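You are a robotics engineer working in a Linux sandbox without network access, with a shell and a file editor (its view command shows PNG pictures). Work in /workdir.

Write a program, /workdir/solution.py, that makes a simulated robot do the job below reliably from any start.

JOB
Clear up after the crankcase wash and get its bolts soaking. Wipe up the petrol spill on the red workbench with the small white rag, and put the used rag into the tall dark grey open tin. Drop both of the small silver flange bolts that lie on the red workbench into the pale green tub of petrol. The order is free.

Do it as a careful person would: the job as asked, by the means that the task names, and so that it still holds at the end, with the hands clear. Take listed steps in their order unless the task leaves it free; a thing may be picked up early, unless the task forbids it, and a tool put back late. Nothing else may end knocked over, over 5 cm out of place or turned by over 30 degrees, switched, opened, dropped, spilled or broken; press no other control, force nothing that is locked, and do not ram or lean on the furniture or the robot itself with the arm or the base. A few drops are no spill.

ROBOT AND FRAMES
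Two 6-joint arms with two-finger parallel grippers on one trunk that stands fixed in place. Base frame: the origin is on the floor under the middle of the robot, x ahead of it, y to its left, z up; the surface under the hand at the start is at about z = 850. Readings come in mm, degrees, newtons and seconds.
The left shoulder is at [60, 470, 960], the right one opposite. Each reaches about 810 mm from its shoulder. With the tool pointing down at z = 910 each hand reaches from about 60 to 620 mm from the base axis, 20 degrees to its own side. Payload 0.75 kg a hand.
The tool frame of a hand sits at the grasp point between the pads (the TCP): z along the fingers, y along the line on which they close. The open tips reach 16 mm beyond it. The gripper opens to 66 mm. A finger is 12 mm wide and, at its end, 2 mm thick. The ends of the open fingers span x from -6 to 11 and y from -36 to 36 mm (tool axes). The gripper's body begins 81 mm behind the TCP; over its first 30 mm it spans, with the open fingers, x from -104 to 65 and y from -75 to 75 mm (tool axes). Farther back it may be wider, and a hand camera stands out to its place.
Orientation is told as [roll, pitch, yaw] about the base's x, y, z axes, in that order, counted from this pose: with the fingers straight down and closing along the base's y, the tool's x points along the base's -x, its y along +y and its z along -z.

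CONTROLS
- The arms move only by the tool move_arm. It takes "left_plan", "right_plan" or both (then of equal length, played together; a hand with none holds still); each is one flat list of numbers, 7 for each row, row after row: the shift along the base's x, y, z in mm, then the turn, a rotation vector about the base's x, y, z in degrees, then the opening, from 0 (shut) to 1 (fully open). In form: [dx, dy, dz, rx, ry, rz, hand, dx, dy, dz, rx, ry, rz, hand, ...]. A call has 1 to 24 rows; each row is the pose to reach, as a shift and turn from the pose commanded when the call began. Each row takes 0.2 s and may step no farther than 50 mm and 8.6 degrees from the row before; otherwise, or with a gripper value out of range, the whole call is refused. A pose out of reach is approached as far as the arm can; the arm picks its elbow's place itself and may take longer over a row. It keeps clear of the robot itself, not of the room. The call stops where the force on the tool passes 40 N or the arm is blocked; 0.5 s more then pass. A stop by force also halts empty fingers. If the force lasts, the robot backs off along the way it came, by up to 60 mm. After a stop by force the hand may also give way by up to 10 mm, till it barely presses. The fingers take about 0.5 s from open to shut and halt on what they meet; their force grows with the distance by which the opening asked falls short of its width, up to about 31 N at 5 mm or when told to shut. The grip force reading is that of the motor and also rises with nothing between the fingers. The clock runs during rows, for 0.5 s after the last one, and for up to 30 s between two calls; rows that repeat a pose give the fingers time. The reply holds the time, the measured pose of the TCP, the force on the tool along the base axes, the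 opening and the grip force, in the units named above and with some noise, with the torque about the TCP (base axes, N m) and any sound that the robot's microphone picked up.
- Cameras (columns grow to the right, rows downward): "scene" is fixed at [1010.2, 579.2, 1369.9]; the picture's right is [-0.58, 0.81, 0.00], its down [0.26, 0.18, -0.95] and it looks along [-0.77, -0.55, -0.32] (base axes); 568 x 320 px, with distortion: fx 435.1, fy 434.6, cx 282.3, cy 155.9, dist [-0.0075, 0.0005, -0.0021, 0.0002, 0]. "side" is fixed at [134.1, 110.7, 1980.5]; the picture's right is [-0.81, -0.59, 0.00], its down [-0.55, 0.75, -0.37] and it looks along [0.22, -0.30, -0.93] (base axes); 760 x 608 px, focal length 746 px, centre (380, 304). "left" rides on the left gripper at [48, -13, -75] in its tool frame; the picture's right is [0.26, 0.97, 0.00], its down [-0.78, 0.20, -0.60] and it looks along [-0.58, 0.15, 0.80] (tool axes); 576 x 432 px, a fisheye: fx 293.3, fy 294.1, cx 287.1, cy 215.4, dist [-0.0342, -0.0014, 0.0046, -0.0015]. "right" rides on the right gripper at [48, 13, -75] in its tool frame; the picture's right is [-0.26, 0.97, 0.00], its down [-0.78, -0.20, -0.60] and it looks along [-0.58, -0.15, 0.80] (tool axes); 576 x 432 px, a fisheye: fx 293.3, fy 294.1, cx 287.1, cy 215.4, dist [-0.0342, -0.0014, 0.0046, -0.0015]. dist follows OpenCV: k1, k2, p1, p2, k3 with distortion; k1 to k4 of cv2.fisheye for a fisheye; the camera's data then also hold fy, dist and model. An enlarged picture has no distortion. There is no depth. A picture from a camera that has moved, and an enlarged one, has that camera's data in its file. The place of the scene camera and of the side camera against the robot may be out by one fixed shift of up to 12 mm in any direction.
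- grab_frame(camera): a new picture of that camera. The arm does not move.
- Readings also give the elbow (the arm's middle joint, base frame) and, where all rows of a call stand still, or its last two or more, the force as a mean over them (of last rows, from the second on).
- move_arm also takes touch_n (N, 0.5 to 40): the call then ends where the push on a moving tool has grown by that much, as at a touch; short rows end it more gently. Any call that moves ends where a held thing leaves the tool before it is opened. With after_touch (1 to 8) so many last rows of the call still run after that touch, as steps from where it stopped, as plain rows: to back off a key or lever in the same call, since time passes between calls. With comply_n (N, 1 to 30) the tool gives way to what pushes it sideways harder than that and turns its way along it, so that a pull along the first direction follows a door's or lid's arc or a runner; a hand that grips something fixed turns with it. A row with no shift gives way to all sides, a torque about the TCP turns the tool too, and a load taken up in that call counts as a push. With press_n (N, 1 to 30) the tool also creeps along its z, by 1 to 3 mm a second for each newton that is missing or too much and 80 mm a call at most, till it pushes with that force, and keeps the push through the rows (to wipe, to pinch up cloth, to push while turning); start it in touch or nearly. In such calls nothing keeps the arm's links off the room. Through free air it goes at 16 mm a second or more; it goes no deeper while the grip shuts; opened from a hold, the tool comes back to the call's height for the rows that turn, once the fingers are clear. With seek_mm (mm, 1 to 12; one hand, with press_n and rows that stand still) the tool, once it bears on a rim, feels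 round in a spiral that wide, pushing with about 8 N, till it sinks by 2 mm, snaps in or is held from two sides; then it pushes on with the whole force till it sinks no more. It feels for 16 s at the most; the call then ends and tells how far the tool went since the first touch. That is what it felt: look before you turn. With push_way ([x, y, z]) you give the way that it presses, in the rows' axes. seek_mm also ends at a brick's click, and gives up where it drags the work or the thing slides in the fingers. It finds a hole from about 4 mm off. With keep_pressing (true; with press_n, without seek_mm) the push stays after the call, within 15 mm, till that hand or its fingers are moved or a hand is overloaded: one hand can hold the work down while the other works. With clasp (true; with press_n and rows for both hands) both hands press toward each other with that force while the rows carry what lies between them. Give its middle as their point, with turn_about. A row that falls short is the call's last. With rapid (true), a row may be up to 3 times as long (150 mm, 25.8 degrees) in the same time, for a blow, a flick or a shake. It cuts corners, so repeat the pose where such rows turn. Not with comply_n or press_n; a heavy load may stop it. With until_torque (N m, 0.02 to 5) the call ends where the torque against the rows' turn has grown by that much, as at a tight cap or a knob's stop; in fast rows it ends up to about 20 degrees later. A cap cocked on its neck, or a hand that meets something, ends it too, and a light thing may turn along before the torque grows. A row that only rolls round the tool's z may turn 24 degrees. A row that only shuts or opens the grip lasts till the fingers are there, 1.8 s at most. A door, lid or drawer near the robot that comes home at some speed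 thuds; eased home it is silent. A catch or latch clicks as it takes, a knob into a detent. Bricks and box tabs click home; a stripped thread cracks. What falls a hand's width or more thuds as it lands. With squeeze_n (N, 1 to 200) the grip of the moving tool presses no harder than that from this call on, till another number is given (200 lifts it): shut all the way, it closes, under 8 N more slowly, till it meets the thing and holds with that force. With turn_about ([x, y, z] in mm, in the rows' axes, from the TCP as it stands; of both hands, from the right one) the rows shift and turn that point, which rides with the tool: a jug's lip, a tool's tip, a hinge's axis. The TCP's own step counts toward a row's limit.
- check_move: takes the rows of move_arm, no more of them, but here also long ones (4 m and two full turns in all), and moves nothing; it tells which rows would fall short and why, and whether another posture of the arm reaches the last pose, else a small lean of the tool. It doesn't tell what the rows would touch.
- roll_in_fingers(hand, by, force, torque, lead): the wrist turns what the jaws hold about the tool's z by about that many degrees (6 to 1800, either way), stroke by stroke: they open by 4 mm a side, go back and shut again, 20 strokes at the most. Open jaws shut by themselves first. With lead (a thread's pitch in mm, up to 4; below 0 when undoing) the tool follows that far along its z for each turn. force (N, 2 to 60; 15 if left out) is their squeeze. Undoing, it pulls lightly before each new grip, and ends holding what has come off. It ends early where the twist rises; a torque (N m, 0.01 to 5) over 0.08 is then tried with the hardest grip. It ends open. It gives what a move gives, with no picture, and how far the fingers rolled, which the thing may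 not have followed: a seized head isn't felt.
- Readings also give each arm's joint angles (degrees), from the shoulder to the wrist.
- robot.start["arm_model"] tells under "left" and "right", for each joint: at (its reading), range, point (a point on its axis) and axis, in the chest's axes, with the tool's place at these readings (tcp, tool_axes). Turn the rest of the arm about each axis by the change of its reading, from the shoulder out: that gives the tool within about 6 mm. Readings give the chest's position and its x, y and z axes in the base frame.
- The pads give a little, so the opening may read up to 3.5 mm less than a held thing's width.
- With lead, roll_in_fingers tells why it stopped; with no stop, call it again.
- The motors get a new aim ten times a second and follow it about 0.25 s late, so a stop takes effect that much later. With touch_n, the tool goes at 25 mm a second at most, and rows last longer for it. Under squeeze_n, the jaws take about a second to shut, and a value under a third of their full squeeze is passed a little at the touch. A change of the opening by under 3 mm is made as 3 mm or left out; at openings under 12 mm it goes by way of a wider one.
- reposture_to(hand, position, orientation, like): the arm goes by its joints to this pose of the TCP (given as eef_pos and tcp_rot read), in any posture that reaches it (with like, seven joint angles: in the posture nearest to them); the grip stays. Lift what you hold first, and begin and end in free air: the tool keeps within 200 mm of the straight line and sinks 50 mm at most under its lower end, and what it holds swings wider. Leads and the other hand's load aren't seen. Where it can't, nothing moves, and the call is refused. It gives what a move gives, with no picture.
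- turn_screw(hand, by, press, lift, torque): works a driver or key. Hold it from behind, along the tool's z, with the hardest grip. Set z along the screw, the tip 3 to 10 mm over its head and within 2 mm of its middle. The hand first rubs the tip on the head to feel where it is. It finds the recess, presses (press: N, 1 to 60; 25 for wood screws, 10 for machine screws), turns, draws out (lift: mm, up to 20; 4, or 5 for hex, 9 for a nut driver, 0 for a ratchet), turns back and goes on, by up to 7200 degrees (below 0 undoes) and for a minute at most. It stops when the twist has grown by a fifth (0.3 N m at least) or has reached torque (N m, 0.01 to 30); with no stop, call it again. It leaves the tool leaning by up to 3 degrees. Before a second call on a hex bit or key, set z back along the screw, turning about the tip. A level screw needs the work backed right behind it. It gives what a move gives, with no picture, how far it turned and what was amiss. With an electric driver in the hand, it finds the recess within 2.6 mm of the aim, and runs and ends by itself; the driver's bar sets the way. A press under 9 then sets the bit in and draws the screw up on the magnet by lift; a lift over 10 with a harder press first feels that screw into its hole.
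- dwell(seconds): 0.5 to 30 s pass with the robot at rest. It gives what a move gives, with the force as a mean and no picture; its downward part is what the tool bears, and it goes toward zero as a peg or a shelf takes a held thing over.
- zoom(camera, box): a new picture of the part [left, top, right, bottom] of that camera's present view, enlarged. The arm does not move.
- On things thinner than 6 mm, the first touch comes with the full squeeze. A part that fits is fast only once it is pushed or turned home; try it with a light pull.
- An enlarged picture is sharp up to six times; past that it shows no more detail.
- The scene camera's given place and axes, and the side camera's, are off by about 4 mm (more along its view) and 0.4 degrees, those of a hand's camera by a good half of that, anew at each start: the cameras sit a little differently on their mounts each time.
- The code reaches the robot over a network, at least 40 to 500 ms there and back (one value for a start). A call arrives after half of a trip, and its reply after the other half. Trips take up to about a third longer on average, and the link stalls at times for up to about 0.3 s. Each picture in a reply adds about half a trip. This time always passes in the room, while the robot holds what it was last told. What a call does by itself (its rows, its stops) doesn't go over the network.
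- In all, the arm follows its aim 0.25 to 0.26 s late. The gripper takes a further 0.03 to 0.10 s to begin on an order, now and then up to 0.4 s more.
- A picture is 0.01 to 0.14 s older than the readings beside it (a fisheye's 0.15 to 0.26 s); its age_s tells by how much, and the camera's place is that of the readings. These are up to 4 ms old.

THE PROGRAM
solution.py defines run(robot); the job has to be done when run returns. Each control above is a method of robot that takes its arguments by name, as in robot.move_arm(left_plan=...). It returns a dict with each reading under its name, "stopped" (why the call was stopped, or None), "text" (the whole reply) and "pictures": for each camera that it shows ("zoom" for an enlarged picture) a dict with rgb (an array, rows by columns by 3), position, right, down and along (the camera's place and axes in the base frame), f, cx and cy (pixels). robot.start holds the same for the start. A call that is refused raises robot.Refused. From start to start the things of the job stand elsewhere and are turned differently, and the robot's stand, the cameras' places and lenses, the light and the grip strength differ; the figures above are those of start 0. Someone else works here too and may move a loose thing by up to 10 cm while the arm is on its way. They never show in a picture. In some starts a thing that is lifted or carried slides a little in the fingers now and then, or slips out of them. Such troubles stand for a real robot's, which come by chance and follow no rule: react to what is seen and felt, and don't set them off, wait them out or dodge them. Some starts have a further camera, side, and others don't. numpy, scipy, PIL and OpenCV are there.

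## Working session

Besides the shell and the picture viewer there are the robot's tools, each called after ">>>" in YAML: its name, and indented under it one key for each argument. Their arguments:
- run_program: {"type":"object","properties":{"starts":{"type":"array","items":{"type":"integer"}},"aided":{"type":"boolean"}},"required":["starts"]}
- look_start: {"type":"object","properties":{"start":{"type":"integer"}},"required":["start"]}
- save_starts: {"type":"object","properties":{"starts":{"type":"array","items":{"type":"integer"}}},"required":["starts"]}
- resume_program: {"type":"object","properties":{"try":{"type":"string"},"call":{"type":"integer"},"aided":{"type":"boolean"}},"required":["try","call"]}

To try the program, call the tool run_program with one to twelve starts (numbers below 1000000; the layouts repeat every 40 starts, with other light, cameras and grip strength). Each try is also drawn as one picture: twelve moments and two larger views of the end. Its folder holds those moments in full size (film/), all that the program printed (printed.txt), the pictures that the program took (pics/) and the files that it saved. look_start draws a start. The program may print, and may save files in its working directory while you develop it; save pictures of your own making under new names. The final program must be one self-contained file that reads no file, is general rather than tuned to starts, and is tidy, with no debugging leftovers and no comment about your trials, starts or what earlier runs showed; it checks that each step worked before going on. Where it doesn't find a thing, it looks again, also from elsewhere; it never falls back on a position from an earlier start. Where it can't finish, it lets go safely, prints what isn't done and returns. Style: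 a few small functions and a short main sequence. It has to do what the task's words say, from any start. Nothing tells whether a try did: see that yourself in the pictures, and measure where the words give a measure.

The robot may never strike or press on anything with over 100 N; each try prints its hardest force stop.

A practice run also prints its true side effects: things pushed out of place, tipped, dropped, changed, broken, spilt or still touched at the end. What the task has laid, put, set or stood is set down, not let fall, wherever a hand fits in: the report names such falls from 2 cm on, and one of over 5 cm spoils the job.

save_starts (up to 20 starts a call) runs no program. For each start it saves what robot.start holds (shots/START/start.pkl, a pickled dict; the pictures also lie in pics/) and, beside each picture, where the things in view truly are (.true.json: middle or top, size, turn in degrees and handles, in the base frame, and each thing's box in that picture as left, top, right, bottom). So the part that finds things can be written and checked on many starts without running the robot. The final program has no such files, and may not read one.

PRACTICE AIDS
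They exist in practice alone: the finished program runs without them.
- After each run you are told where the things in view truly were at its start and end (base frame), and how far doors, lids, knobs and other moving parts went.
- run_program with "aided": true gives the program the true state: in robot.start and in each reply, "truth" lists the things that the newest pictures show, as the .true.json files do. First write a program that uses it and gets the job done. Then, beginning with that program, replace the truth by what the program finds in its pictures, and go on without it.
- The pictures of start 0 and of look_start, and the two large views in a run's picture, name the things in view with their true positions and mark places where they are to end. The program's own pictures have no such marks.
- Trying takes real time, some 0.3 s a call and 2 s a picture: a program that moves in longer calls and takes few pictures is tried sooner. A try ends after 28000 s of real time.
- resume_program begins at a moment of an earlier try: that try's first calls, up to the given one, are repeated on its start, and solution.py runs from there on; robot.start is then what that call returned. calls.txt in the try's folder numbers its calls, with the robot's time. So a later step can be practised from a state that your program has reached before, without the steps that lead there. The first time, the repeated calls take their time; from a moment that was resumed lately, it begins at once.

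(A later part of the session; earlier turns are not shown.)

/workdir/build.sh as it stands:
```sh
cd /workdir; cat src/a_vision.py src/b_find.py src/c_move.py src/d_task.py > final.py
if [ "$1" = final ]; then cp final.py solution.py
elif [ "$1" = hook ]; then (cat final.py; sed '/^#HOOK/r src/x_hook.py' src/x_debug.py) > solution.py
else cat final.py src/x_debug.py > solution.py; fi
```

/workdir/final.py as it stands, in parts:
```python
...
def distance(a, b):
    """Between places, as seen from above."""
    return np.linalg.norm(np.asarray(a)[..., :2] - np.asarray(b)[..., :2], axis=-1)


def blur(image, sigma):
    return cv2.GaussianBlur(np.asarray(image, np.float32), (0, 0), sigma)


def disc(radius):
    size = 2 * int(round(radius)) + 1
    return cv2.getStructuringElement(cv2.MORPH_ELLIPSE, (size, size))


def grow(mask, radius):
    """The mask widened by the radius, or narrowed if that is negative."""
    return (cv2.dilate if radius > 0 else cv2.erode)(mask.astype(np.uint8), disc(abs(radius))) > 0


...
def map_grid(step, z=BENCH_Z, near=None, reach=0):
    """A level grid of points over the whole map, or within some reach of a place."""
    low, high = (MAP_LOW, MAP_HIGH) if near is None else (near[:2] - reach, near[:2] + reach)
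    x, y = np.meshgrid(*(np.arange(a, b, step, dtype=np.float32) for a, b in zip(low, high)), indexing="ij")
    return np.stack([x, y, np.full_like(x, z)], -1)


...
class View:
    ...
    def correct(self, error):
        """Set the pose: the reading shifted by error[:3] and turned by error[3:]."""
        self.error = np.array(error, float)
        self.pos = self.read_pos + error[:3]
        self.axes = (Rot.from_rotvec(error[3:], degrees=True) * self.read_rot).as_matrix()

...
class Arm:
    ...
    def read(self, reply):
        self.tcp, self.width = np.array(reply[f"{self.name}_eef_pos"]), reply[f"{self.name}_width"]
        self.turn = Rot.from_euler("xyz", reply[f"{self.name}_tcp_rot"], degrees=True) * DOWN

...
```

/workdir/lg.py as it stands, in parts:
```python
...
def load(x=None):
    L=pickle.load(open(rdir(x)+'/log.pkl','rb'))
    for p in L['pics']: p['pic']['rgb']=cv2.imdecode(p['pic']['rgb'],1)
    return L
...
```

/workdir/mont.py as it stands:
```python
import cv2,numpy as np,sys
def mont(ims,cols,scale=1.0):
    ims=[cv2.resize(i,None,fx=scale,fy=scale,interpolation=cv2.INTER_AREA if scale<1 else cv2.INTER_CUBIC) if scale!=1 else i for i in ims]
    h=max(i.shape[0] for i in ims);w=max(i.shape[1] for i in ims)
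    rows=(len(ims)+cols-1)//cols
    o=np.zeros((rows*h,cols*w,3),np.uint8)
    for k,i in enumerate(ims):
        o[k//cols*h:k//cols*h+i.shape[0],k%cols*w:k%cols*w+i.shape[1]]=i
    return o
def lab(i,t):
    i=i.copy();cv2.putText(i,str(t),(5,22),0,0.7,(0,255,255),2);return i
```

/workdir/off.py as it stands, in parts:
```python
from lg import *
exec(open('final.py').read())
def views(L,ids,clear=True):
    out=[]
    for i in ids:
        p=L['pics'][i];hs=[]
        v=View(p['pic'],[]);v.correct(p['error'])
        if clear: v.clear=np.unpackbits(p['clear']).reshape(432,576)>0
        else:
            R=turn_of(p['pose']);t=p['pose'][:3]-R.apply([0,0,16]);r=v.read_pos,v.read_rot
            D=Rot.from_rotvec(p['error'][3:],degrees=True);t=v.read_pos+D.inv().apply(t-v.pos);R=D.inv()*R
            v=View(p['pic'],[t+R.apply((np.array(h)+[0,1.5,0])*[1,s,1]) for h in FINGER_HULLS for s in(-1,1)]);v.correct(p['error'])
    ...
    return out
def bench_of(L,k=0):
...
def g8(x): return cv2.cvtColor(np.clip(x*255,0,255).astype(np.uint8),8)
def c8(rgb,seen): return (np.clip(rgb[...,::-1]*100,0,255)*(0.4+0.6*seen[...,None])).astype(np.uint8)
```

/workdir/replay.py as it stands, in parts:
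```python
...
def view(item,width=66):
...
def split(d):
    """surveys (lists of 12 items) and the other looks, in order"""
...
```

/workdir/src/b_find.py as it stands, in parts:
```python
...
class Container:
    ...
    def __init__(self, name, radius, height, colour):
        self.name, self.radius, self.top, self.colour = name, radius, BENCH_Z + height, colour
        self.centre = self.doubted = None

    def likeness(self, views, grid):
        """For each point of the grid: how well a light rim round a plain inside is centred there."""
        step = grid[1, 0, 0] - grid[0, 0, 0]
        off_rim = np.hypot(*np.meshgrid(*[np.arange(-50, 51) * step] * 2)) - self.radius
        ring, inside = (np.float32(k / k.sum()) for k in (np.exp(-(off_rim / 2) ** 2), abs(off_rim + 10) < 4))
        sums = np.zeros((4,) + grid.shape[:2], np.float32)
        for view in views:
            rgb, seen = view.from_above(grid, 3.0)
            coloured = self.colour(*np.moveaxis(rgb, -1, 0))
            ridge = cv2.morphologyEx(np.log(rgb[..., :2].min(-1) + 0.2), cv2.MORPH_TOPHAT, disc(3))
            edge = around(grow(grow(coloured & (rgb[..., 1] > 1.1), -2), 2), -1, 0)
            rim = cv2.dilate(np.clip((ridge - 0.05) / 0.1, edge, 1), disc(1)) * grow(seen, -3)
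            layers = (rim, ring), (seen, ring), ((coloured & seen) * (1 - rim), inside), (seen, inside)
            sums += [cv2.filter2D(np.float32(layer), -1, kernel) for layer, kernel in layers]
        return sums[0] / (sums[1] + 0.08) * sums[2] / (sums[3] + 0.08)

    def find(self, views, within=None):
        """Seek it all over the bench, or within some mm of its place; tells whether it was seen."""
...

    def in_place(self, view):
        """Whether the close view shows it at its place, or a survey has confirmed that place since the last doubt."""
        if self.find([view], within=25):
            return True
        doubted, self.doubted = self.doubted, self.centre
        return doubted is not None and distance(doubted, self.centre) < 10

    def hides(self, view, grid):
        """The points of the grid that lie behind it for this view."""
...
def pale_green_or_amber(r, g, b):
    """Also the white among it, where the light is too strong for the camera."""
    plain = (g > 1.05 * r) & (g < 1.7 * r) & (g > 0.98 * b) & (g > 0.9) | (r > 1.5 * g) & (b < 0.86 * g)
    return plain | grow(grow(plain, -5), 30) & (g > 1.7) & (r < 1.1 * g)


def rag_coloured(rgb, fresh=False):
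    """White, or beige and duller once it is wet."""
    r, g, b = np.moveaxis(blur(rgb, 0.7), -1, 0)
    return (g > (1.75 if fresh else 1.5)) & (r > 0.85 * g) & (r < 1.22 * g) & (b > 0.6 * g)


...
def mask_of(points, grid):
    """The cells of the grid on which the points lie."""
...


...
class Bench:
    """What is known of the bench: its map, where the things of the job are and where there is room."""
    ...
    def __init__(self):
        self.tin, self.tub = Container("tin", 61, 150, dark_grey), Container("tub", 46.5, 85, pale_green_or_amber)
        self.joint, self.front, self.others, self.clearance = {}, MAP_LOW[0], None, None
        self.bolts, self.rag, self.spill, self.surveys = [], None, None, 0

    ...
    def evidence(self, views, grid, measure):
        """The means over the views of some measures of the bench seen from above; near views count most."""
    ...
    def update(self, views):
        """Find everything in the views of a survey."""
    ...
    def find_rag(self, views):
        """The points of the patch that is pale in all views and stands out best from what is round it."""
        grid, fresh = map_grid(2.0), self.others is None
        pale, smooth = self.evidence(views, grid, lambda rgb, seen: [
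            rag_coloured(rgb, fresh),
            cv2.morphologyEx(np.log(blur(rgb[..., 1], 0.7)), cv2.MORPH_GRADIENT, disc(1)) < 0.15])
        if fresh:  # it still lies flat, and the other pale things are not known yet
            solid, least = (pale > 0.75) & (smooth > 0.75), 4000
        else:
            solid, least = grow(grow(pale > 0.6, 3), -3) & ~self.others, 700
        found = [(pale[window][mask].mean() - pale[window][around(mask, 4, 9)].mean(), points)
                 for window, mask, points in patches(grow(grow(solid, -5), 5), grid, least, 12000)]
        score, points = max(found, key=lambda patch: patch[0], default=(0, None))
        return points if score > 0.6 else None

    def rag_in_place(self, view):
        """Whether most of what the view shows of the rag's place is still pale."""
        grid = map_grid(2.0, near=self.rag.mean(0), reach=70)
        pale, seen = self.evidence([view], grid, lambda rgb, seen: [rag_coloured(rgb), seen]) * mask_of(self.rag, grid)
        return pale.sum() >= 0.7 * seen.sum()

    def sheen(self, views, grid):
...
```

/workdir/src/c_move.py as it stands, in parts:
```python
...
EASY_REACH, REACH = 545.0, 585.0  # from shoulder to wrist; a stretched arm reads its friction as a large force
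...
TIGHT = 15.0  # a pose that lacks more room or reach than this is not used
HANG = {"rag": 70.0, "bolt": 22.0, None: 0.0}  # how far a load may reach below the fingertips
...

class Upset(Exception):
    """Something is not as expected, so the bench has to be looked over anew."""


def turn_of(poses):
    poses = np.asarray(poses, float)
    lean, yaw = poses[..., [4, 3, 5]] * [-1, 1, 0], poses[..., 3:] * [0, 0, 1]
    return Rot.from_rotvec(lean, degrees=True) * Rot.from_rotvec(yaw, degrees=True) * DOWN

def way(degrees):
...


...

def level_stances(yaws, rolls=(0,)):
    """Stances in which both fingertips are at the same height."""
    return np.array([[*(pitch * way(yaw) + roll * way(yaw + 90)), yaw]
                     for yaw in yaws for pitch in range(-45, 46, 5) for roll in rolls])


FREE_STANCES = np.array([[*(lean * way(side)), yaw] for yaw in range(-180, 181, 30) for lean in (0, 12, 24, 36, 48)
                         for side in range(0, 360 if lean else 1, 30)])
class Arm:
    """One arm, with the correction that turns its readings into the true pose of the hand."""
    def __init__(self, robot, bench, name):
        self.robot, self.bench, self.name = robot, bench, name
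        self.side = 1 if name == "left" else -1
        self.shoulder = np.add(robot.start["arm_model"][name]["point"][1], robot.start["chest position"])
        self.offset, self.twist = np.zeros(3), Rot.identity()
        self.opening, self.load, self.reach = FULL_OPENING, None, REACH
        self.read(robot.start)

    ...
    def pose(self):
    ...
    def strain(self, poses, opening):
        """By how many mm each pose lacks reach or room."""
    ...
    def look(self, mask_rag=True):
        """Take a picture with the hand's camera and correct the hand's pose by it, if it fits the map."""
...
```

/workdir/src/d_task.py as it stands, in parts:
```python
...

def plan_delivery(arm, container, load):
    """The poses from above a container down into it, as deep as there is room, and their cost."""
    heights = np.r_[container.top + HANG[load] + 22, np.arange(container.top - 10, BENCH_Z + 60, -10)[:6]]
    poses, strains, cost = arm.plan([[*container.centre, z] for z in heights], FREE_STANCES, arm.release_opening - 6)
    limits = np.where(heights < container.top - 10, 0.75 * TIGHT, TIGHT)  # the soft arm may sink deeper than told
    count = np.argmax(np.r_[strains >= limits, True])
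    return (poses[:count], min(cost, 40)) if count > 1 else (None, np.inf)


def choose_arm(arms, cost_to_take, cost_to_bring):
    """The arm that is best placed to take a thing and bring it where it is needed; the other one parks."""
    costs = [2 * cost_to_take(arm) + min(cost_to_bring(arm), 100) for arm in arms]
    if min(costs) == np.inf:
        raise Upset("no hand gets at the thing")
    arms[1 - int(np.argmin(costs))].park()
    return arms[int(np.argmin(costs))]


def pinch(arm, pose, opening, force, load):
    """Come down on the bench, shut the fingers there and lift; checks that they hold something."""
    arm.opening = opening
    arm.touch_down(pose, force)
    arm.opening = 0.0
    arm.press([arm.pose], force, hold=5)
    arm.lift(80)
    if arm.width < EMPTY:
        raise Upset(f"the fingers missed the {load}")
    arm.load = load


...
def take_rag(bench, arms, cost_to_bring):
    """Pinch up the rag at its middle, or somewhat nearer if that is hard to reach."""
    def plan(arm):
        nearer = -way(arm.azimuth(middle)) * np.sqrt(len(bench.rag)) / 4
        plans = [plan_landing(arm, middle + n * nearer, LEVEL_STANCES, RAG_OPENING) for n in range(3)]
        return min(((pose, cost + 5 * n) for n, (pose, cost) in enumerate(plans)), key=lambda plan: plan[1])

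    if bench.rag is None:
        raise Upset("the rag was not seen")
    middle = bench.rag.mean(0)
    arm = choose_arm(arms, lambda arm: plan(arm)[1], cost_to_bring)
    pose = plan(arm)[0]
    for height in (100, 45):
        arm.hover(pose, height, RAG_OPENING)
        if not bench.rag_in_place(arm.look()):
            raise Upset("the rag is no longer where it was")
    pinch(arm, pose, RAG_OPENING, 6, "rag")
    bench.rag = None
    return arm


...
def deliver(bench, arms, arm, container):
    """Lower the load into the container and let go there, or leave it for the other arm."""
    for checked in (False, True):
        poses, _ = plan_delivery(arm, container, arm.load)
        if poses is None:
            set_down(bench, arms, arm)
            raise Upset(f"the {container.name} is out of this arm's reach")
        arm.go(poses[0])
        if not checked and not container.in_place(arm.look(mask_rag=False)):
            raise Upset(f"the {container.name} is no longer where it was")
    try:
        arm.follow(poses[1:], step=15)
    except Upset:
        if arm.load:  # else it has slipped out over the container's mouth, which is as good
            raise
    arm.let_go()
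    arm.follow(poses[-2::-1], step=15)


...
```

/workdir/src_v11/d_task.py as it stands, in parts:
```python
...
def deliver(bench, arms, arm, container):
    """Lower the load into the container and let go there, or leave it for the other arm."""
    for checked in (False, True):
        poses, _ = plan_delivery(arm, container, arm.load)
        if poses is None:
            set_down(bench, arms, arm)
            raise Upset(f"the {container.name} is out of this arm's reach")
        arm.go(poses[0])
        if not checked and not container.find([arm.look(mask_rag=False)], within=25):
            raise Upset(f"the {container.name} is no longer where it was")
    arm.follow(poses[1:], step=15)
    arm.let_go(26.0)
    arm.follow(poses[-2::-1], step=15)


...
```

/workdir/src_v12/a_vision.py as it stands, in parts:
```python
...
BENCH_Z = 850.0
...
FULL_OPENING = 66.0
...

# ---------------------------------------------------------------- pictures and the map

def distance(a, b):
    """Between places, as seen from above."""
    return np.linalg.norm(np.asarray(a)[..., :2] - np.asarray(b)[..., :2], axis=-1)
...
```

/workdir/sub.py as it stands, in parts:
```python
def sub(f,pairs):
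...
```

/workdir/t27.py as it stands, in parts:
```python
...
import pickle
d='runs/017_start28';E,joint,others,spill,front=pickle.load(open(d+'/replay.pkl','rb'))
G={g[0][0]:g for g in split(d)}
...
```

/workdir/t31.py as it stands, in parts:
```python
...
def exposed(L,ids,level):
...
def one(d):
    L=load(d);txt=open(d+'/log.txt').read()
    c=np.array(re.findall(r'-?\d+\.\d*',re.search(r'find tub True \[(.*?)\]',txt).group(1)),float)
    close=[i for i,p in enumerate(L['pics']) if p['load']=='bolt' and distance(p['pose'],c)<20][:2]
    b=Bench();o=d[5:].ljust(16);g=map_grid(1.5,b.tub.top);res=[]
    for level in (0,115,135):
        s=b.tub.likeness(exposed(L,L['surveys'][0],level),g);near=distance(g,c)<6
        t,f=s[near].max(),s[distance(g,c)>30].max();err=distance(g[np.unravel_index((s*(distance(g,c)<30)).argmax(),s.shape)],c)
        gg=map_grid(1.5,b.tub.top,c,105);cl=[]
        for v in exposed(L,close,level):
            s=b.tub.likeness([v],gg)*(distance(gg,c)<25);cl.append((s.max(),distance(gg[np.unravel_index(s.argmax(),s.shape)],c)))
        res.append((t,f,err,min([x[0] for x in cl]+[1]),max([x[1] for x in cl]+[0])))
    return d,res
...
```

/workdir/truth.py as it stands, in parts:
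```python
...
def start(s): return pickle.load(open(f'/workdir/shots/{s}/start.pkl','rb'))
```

```bash
cd /workdir && python3 - <<'EOF'
s=open('t31.py').read()
s=s.replace("        gg=map_grid","        if f>0.25: print(d,level,round(float(t),2),round(float(f),2),g[np.unravel_index((s*(distance(g,c)>30)).argmax(),s.shape)][:2],c)\n        gg=map_grid")
open('t31.py','w').write(s)
EOF
python3 t31.py
```

```text
runs/016_start123451 0 0.68 0.29 [ 798.5 -616. ] [333.5 164. ]
runs/016_start123451 115 0.64 0.32 [ 614.  -443.5] [333.5 164. ]
runs/016_start90007 115 0.75 0.35 [ 753.5 -469. ] [398.  59.]
runs/016_start90007 135 0.27 0.29 [ 599. -496.] [398.  59.]
runs/016_start999977 0 0.74 0.49 [ 798.5 -482.5] [323.  279.5]
runs/016_start999977 115 0.43 0.43 [ 798.5 -482.5] [323.  279.5]
runs/016_start400000 0 0.73 0.31 [ 776. -640.] [335.  89.]
runs/011_start17 115 0.45 0.29 [ 744.5 -428.5] [320. 278.]
0 true min/med 0.50 0.73 false max 0.49 err 3.4 close min/med 0.48 0.56 err 7.5
115 true min/med 0.43 0.59 false max 0.43 err 3.4 close min/med 0.16 0.50 err 9.6
135 true min/med 0.18 0.24 false max 0.29 err 3.4 close min/med 0.06 0.36 err 9.6
[('start28', [0.8, 0.15, 2.12, 0.61, 2.12])]
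```

```bash
cd /workdir && python3 - <<'EOF'
from sub import sub
sub('/workdir/src/b_find.py',[
('''        return sums[0] / (sums[1] + 0.08) * sums[2] / (sums[3] + 0.08)
''','''        unseen = 0.04 * (len(views) + 1)  # a place that few views show counts less
        return sums[0] / (sums[1] + unseen) * sums[2] / (sums[3] + unseen)
'''),
('grow(grow(plain, -5), 30)','grow(grow(plain, -2), 30)')])
EOF
sed -i 's/if f>0.25/if f>0.5*t/' t31.py; bash build.sh; python3 t31.py; sed -i 's/grow(grow(plain, -2), 30)/grow(grow(plain, -3), 36)/' src/b_find.py; bash build.sh; python3 t31.py; python3 t33.py
```

```text
runs/016_start333334 135 0.28 0.2 [ 599. -220.] [368. 326.]
runs/016_start654336 135 0.26 0.14 [ 602. -568.] [455.   51.5]
runs/016_start71649 135 0.27 0.2 [ 776.  -512.5] [393.5 141.5]
runs/016_start90007 135 0.33 0.23 [ 596. -496.] [398.  59.]
runs/011_start1 135 0.25 0.12 [537.5 117.5] [425.  50.]
runs/011_start10 135 0.24 0.14 [ 738.5 -553. ] [356.  153.5]
runs/016_start123451 135 0.34 0.18 [ 774.5 -458.5] [333.5 164. ]
runs/016_start400000 135 0.25 0.17 [ 777.5 -487. ] [335.  89.]
runs/016_start513203 135 0.31 0.17 [ 591.5 -211. ] [402.5 365. ]
runs/018_start28 135 0.38 0.22 [584.  495.5] [407.  423.5]
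runs/011_start17 0 0.44 0.23 [ 623.  -182.5] [320. 278.]
0 true min/med 0.44 0.64 false max 0.25 err 3.4 close min/med 0.48 0.56 err 7.5
115 true min/med 0.41 0.55 false max 0.23 err 3.4 close min/med 0.47 0.54 err 7.5
135 true min/med 0.24 0.31 false max 0.23 err 3.4 close min/med 0.15 0.49 err 25.0
[('start28', [0.69, 0.2, 2.12, 0.61, 2.12])]
runs/016_start90007 135 0.38 0.24 [ 594.5 -496. ] [398.  59.]
runs/016_start999977 115 0.4 0.2 [ 597.5 -194.5] [323.  279.5]
0 true min/med 0.44 0.64 false max 0.22 err 3.4 close min/med 0.48 0.56 err 7.5
115 true min/med 0.40 0.55 false max 0.23 err 3.4 close min/med 0.47 0.54 err 7.5
135 true min/med 0.25 0.34 false max 0.24 err 3.4 close min/med 0.27 0.49 err 24.2
[('start28', [0.69, 0.17, 2.12, 0.61, 2.12])]
0 true min/med 0.53 0.68 false max 0.18 err 1.5 close min/med 0.32 0.45 err 4.2
115 true min/med 0.52 0.68 false max 0.16 err 1.5 close min/med 0.32 0.44 err 4.2
135 true min/med 0.50 0.67 false max 0.16 err 1.5 close min/med 0.32 0.44 err 4.2
[('start28', [0.73, 0.13, 0.0, 0.55, 1.5])]
```

```bash
cd /workdir && cat > t34.py <<'EOF'
from t31 import *
def one(d):
    L=load(d);o=d[9:].ljust(12)
    for level in (0,120):
        b=Bench();b.joint=L['bench']['joint'];vs=exposed(L,L['surveys'][0],level);b.update(vs)
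        o+=' | rag %s spill %s bolts %s'%(None if b.rag is None else len(b.rag)*4,None if b.spill is None else len(b.spill)*4,[round(float(x[2]),2) for x in b.bolts])
        b.update(exposed(L,L['surveys'][-1],level));o+=' end %s %s'%(None if b.rag is None else (b.rag.mean(0).round(),len(b.rag)*4),[round(float(x[2]),2) for x in b.bolts])
    return o
if __name__=='__main__':
    D=sorted(glob.glob('runs/016_*'))+['runs/018_start28']
    with Pool(2) as p:
        for r in p.imap(one,D): print(r,flush=True)
EOF
timeout 570 python3 t34.py
```

```text
start123451  | rag 8084 spill 6660 bolts [0.57, 0.47] end None [] | rag 8636 spill 6656 bolts [0.57, 0.47] end None []
start250012  | rag 7848 spill 6564 bolts [0.55, 0.52] end None [] | rag 8356 spill 6564 bolts [0.55, 0.52] end None []
start31418   | rag 7880 spill 6708 bolts [0.51, 0.42] end None [] | rag 8316 spill 6712 bolts [0.51, 0.43] end None []
start333334  | rag 7992 spill 6872 bolts [0.52, 0.51] end None [] | rag 8644 spill 6868 bolts [0.51, 0.51] end None []
start400000  | rag 7836 spill 6660 bolts [0.54, 0.47] end None [] | rag 8568 spill 6664 bolts [0.54, 0.46] end None []
start513203  | rag 7780 spill 6436 bolts [0.51, 0.5] end None [] | rag 8168 spill 6432 bolts [0.51, 0.5] end None []
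start654336  | rag 8112 spill 6720 bolts [0.53, 0.46] end None [] | rag 8588 spill 6708 bolts [0.53, 0.46] end None []
start71649   | rag 7996 spill 6680 bolts [0.53, 0.5] end None [] | rag None spill 6684 bolts [0.53, 0.5] end None [0.36]
start777006  | rag 7992 spill 6800 bolts [0.57, 0.51] end None [] | rag 8660 spill 6800 bolts [0.56, 0.51] end None []
start880005  | rag 7804 spill 6668 bolts [0.54, 0.48] end None [] | rag 8288 spill 6648 bolts [0.54, 0.48] end None []
start90007   | rag 6604 spill 6672 bolts [0.57, 0.53] end None [] | rag 7084 spill 6680 bolts [0.57, 0.53] end None []
start999977  | rag 7884 spill 6544 bolts [0.54, 0.53] end None [] | rag 8396 spill 6544 bolts [0.54, 0.53] end None []
start28      | rag 8340 spill 6584 bolts [0.53, 0.5] end None [] | rag 8484 spill 6580 bolts [0.53, 0.5] end None []
```

```bash
cd /workdir && cat > t35.py <<'EOF'
from t31 import *
rows=[]
for d in ('runs/016_start71649','runs/016_start90007'):
  L=load(d);row=[]
  for level in (0,120):
    b=bench_of(L);vs=exposed(L,L['surveys'][0],level);grid=map_grid(2.0,850,np.array([660.,-119]),130)
    pale,smooth,r,g,bl=b.evidence(vs,grid,lambda rgb,seen:[rag_coloured(rgb,True),cv2.morphologyEx(np.log(blur(rgb[...,1],0.7)),cv2.MORPH_GRADIENT,disc(1))<0.15,*np.moveaxis(rgb,-1,0)])
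    solid=(pale>0.75)&(smooth>0.75)
    row+=[c8(np.dstack([r,g,bl]),np.ones_like(solid)),g8(pale),g8(smooth),g8(solid*0.4+0.6*grow(grow(solid,-5),5))]
  rows.append(np.hstack(row))
cv2.imwrite('v/a.jpg',cv2.resize(np.vstack(rows),None,fx=1.6,fy=1.6),[1,88])
EOF
python3 t35.py
```

```text
(no output)
```

View /workdir/v/a.jpg

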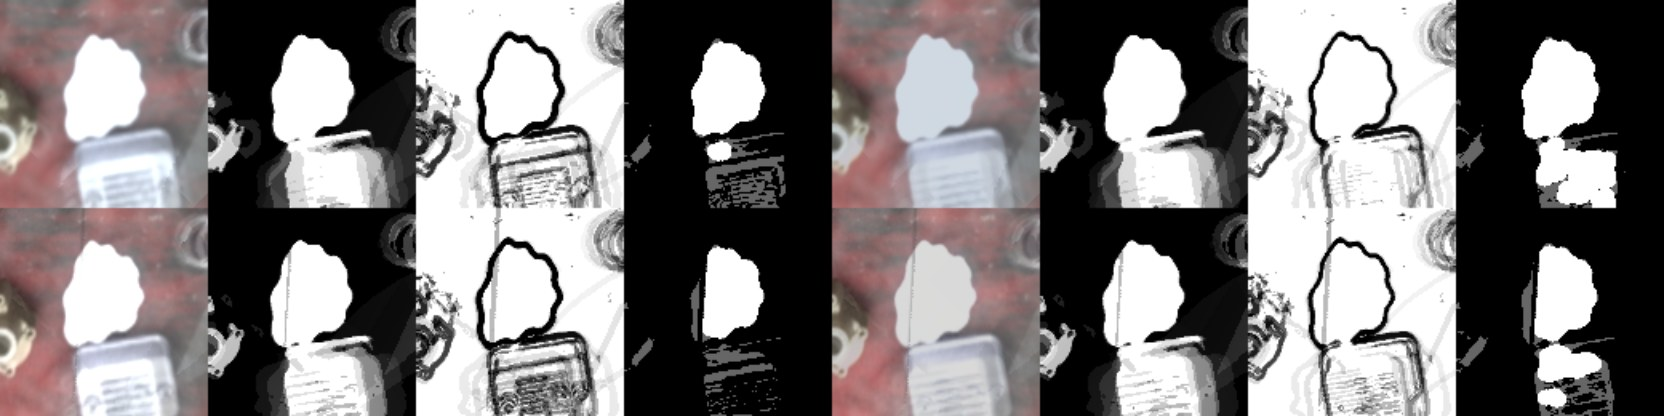

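```bash
cd /workdir && python3 - <<'EOF'
from sub import sub
sub('/workdir/src/b_find.py',[
('solid, least = (pale > 0.75) & (smooth > 0.75), 4000','solid, least = grow((pale > 0.75) & (smooth > 0.75), -2), 3000')])
EOF
bash build.sh; cat > t36.py <<'EOF'
from t31 import *
import replay,pickle
def shares(b,v):
    o=[]
    for shift in ((0,0),(-45,0),(0,45)):
        rag=b.rag+shift
        grid=map_grid(2.0,near=rag.mean(0),reach=70)
        def m(rgb,seen):
            r,g,bl=np.moveaxis(blur(rgb,0.7),-1,0);hue=(r>0.85*g)&(r<1.3*g)&(bl>0.6*g)
            return [rag_coloured(rgb),hue&(g>1.25),seen]
        p,q,seen=b.evidence([v],grid,m)*mask_of(rag,grid)
        o+=[p.sum()/(seen.sum()+1e-6),q.sum()/(seen.sum()+1e-6)]
    return [len(b.rag)*4]+o
def one(d):
    L=load(d);T=open(d+'/log.txt').read().split('\n');out=[];k=-1;looks=[];b=None
    for l in T:
        if 'SURVEY' in l: k+=1
        if l.startswith('   look'): looks.append(int(l.split()[1]))
        if l.startswith('== END') and 'pinch' not in l:
            if l.strip()=='== END take_rag':
                b=bench_of(L,k)
                if k==0: b.others=None
                b.rag=b.find_rag(views(L,L['surveys'][k]))
                if b.rag is not None: out+=[shares(b,v) for v in views(L,looks)]
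            looks=[]
    return out
if __name__=='__main__':
    with Pool(2) as p: A=np.array(sum(p.map(one,sorted(glob.glob('runs/01[238]_*'))),[]))
    d='runs/017_start28';E,joint,others,spill,front=pickle.load(open(d+'/replay.pkl','rb'));G={g[0][0]:g for g in replay.split(d)}
    def vs(k):
        o=[replay.view(i) for i in G[k]]
        for v in o: v.correct(E[v.n][0])
        return o
    b=Bench();b.others=others;[c.find(vs(271)) for c in(b.tin,b.tub)];b.rag=b.find_rag(vs(271))
    print('28',np.round([shares(b,vs(k)[0]) for k in(321,324,382,438)],2).tolist())
    for name,m in(('flat',A[:,0]>5000),('crumpled',A[:,0]<5000)):
        print(name,m.sum());print(np.round(np.percentile(A[m],[0,10,50,90,100],axis=0),2).tolist())
EOF
timeout 570 python3 t36.py
```

```text
28 [[1376.0, 0.77, 0.92, 0.05, 0.06, 0.21, 0.24], [1376.0, 0.44, 0.7, 0.05, 0.06, 0.19, 0.26], [1376.0, 0.47, 0.72, 0.05, 0.06, 0.2, 0.26], [1376.0, 0.48, 0.72, 0.05, 0.06, 0.18, 0.24]]
flat 58
[[5892.0, 0.93, 0.96, 0.25, 0.27, 0.38, 0.41], [6197.6, 0.95, 0.97, 0.86, 0.87, 0.44, 0.47], [6592.0, 1.0, 1.0, 0.96, 0.97, 0.49, 0.51], [10023.6, 1.0, 1.0, 1.0, 1.0, 0.52, 0.57], [10204.0, 1.0, 1.0, 1.0, 1.0, 0.55, 0.61]]
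crumpled 14
[[2116.0, 0.78, 0.92, 0.0, 0.0, 0.03, 0.03], [2333.2, 0.81, 0.93, 0.03, 0.03, 0.05, 0.05], [3380.0, 0.93, 0.98, 0.31, 0.32, 0.26, 0.31], [4648.8, 0.97, 1.0, 0.35, 0.36, 0.43, 0.6], [4752.0, 0.98, 1.0, 0.36, 0.37, 0.46, 0.65]]
```

```bash
cd /workdir && python3 - <<'EOF'
from sub import sub
sub('src/a_vision.py',[
('''

# ---------------------------------------------------------------- pictures and the map
''','''

class Upset(Exception):
    """Something is not as expected, so the bench has to be looked over anew."""


# ---------------------------------------------------------------- pictures and the map
''')])
sub('src/b_find.py',[
('self.centre = self.doubted = None','self.centre = None'),
('''    def in_place(self, view):
        """Whether the close view shows it at its place, or a survey has confirmed that place since the last doubt."""
        if self.find([view], within=25):
            return True
        doubted, self.doubted = self.doubted, self.centre
        return doubted is not None and distance(doubted, self.centre) < 10

''',''),
('''def rag_coloured(rgb, fresh=False):
    """White, or beige and duller once it is wet."""
''','''def rag_coloured(rgb, least):
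    """White or, once it is wet, beige; and at least so many times as bright as the bench."""
'''),
('(g > (1.75 if fresh else 1.5))','(g > least)'),
('rag_coloured(rgb, fresh),','rag_coloured(rgb, 1.75 if fresh else 1.5),'),
('''        """Whether most of what the view shows of the rag's place is still pale."""
        grid = map_grid(2.0, near=self.rag.mean(0), reach=70)
        pale, seen = self.evidence([view], grid, lambda rgb, seen: [rag_coloured(rgb), seen]) * mask_of(self.rag, grid)
        return pale.sum() >= 0.7 * seen.sum()
''','''        """Whether most of what a close view shows of the rag's place is still pale, if shaded by the hand."""
        grid = map_grid(2.0, near=self.rag.mean(0), reach=70)
        pale, seen = self.evidence([view], grid, lambda rgb, seen: [rag_coloured(rgb, 1.25), seen])
        place = mask_of(self.rag, grid)
        return pale[place].sum() >= 0.62 * seen[place].sum()

    def doubt(self, name, place):
        """A close look has missed a thing: an upset, unless a survey has confirmed this place since the last doubt."""
        before, self.doubted[name] = self.doubted.get(name), place
        if before is None or distance(before, place) > 10:
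            raise Upset(f"the {name} is no longer where it was")
'''),
('self.bolts, self.rag, self.spill, self.surveys = [], None, None, 0','self.bolts, self.rag, self.spill, self.surveys, self.doubted = [], None, None, 0, {}'),
])
sub('src/c_move.py',[
('''class Upset(Exception):
    """Something is not as expected, so the bench has to be looked over anew."""


''',''),
('''def level_stances(yaws''','''def pitch_of(stances):
    """The part of the lean that keeps both fingertips at the same height."""
    return np.sum(stances[..., :2] * way(stances[..., 2]).T, -1)


def level_stances(yaws'''),
('self.opening, self.load, self.reach = FULL_OPENING, None, REACH','self.opening, self.load, self.grip_pitch, self.reach = FULL_OPENING, None, 0.0, REACH'),
])
s=open('src/d_task.py').read()
a=s.index('def plan_delivery');b=s.index('def choose_arm')
s=s[:a]+'''def plan_delivery(arm, container, load):
    """The poses from above a container down into it, as deep as there is room, and their cost."""
    heights = np.r_[container.top + HANG[load] + 22, np.arange(container.top, BENCH_Z + 60, -10)[:7]]
    limits = np.where(heights < container.top, 0.75 * TIGHT, TIGHT)  # the soft arm may sink deeper than told
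    tilts = abs(pitch_of(FREE_STANCES) - arm.grip_pitch)
    for most_tilt in (13, 180) if arm.load == "bolt" else (180,):  # one that falls aslant may stand out of the petrol
        poses, strains, cost = arm.plan([[*container.centre, z] for z in heights], FREE_STANCES[tilts < most_tilt],
                                        arm.release_opening - 6)
        count = np.argmax(np.r_[strains >= limits, True])
        if count > 1:
            return poses[:count], min(cost, 40)
    return None, np.inf


'''+s[b:]
open('src/d_task.py','w').write(s)
sub('src/d_task.py',[
('''    arm.load = load
''','''    arm.load, arm.grip_pitch = load, pitch_of(pose[3:])
'''),
('''            raise Upset("the rag is no longer where it was")
''','''            bench.doubt("rag", middle)
'''),
('''        if not checked and not container.in_place(arm.look(mask_rag=False)):
            raise Upset(f"the {container.name} is no longer where it was")
''','''        if not checked and not container.find([arm.look(mask_rag=False)], within=25):
            bench.doubt(container.name, container.centre)
'''),
])
EOF
bash build.sh; awk 'length>120{print FILENAME": "FNR": "length}' src/[a-d]_*.py; cat > t37.py <<'EOF'
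from off import *
import pickle
class R: start=pickle.load(open(sorted(glob.glob('shots/*/start.pkl'))[0],'rb'))
b=Bench();b.tin.centre=np.array([450.,-300])
for name,c in (('right',(433,58)),('right',(310,57)),('right',(338,88)),('right',(450,50)),('right',(368,188)),('left',(374,162)),('left',(450,50)),('left',(433,-73))):
    b.tub.centre=np.array(c,float);a=Arm(R,b,name);a.load='bolt';o=''
    for pitch in (-30,-15,0,15,30):
        a.grip_pitch=pitch;p,cost=plan_delivery(a,b.tub,'bolt')
        o+=' | -' if p is None else f' | {np.round(p[-1,2:]).astype(int).tolist()} {pitch_of(p[-1,3:])-pitch:.0f}'
    print(name,c,o)
b.tub.centre=np.array([400.,400]);a=Arm(R,b,'left');a.load='rag'
for c in ((498,-97),(454,-45),(414,-110),(364,-118),(463,-5),(338,-29),(470,-130)):
    b.tin.centre=np.array(c,float);p,cost=plan_delivery(a,b.tin,'rag');print(c,None if p is None else (np.round(p[[0,-1],2:]).astype(int).tolist(),np.round(a.strain(p,20)).tolist()))
EOF
python3 t37.py; sed -i 's/return \[rag_coloured(rgb),hue&(g>1.25),seen\]/return [rag_coloured(rgb,1.25),hue\&(g>1.25),seen]/' t36.py; python3 t36.py
```

```text
right (433, 58)  | [925, -12, -21, 60] 6 | [925, -12, -21, 60] -9 | [935, -12, -21, -60] 12 | [935, -12, -21, -60] -3 | [925, 0, -36, -90] 6
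right (310, 57)  | [925, -12, -21, 60] 6 | [915, -6, -10, 60] 3 | [915, -6, -10, 60] -12 | [915, 6, -10, -60] -3 | [915, 12, -21, -60] -6
right (338, 88)  | [925, -12, -21, 60] 6 | [925, -12, -21, 60] -9 | [935, -12, -21, 180] 12 | [925, 0, -24, -60] 6 | [925, 0, -24, -60] -9
right (450, 50)  | [935, -18, -31, 60] -6 | [935, -18, -31, 60] -21 | [935, -18, -31, 60] -36 | [935, -18, -31, -60] 3 | [925, 0, -36, -90] 6
right (368, 188)  | - | - | - | - | -
left (374, 162)  | [925, -21, 12, -30] 6 | [915, -10, 6, -30] 3 | [915, 0, 0, -30] 0 | [915, 10, -6, -30] -3 | [915, 0, -24, -90] -6
left (450, 50)  | [925, -12, 21, -60] 6 | [915, -6, 10, -60] 3 | [915, -6, 10, -60] -12 | [915, 0, 12, 90] -3 | [915, 0, 24, 90] -6
left (433, -73)  | [935, -18, 31, -60] -6 | [925, 0, 36, 90] 51 | [925, 0, 36, 90] 36 | [935, -18, 31, 60] 3 | [925, 0, 36, 90] 6
(498, -97) None
(454, -45) ([[1092, -24, 42, -60], [990, -18, 31, -60]], [2.0, 2.0, 6.0])
(414, -110) ([[1092, -24, 42, -60], [1000, -24, 42, -60]], [13.0, 6.0])
(364, -118) ([[1092, -24, 42, -60], [990, -18, 31, -60]], [3.0, 3.0, 7.0])
(463, -5) ([[1092, -18, 31, -60], [980, -12, 21, -60]], [5.0, 0.0, 4.0, 7.0])
(338, -29) ([[1092, -12, 21, -60], [960, -6, 10, -60]], [4.0, 0.0, 0.0, 3.0, 5.0, 9.0])
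(470, -130) None
28 [[1376.0, 0.92, 0.92, 0.06, 0.06, 0.21, 0.24], [1376.0, 0.7, 0.7, 0.06, 0.06, 0.24, 0.26], [1376.0, 0.72, 0.72, 0.06, 0.06, 0.24, 0.26], [1376.0, 0.72, 0.72, 0.06, 0.06, 0.22, 0.24]]
flat 58
[[5892.0, 0.96, 0.96, 0.26, 0.27, 0.4, 0.41], [6197.6, 0.97, 0.97, 0.87, 0.87, 0.46, 0.47], [6592.0, 1.0, 1.0, 0.97, 0.97, 0.51, 0.51], [10023.6, 1.0, 1.0, 1.0, 1.0, 0.56, 0.57], [10204.0, 1.0, 1.0, 1.0, 1.0, 0.58, 0.61]]
crumpled 14
[[2116.0, 0.92, 0.92, 0.0, 0.0, 0.03, 0.03], [2333.2, 0.93, 0.93, 0.03, 0.03, 0.05, 0.05], [3380.0, 0.98, 0.98, 0.32, 0.32, 0.29, 0.31], [4648.8, 0.99, 1.0, 0.36, 0.36, 0.6, 0.6], [4752.0, 1.0, 1.0, 0.36, 0.37, 0.65, 0.65]]
```

```bash
cd /workdir && cat >> t37.py <<'EOF'
print()
for c in ((414,-110),(410,-106),(364,-118),(454,-45),(407,-47),(412,-11)):
  b.tin.centre=np.array(c,float)
  for h in (np.r_[1092,1000:935:-10],np.r_[1092,990:935:-10]):
    poses, strains, cost = a.plan([[*c, z] for z in h], FREE_STANCES, 20)
    print(c,' '.join(f'{p[2]:.0f}:L{np.hypot(p[3],p[4]):.0f}/{s:.0f}' for p,s in zip(poses,strains)))
EOF
python3 t37.py | tail -12
```

```text
(414, -110) 1092:L48/13 1000:L48/6 990:L48/14 980:L36/18 970:L36/20 960:L36/29 950:L36/36 940:L36/39
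(414, -110) 1092:L48/13 990:L48/14 980:L36/18 970:L36/20 960:L36/29 950:L36/36 940:L36/39
(410, -106) 1092:L48/4 1000:L48/6 990:L36/9 980:L36/15 970:L36/20 960:L36/29 950:L36/36 940:L36/39
(410, -106) 1092:L48/4 990:L36/9 980:L36/15 970:L36/20 960:L36/29 950:L36/36 940:L36/39
(364, -118) 1092:L48/3 1000:L36/3 990:L36/7 980:L36/14 970:L36/19 960:L36/27 950:L36/35 940:L36/38
(364, -118) 1092:L48/3 990:L36/7 980:L36/14 970:L36/19 960:L36/27 950:L36/35 940:L36/38
(454, -45) 1092:L48/2 1000:L36/2 990:L36/6 980:L36/13 970:L36/18 960:L36/26 950:L36/34 940:L36/36
(454, -45) 1092:L48/2 990:L36/6 980:L36/13 970:L36/18 960:L36/26 950:L36/34 940:L36/36
(407, -47) 1092:L36/4 1000:L36/0 990:L24/4 980:L24/7 970:L24/11 960:L24/17 950:L24/24 940:L24/28
(407, -47) 1092:L36/4 990:L24/4 980:L24/7 970:L24/11 960:L24/17 950:L24/24 940:L24/28
(412, -11) 1092:L36/2 1000:L24/2 990:L24/1 980:L24/4 970:L24/9 960:L24/14 950:L24/21 940:L12/23
(412, -11) 1092:L36/2 990:L24/1 980:L24/4 970:L24/9 960:L24/14 950:L24/21 940:L12/23
```

```bash
cd /workdir && bash build.sh
```

```text
(no output)
```

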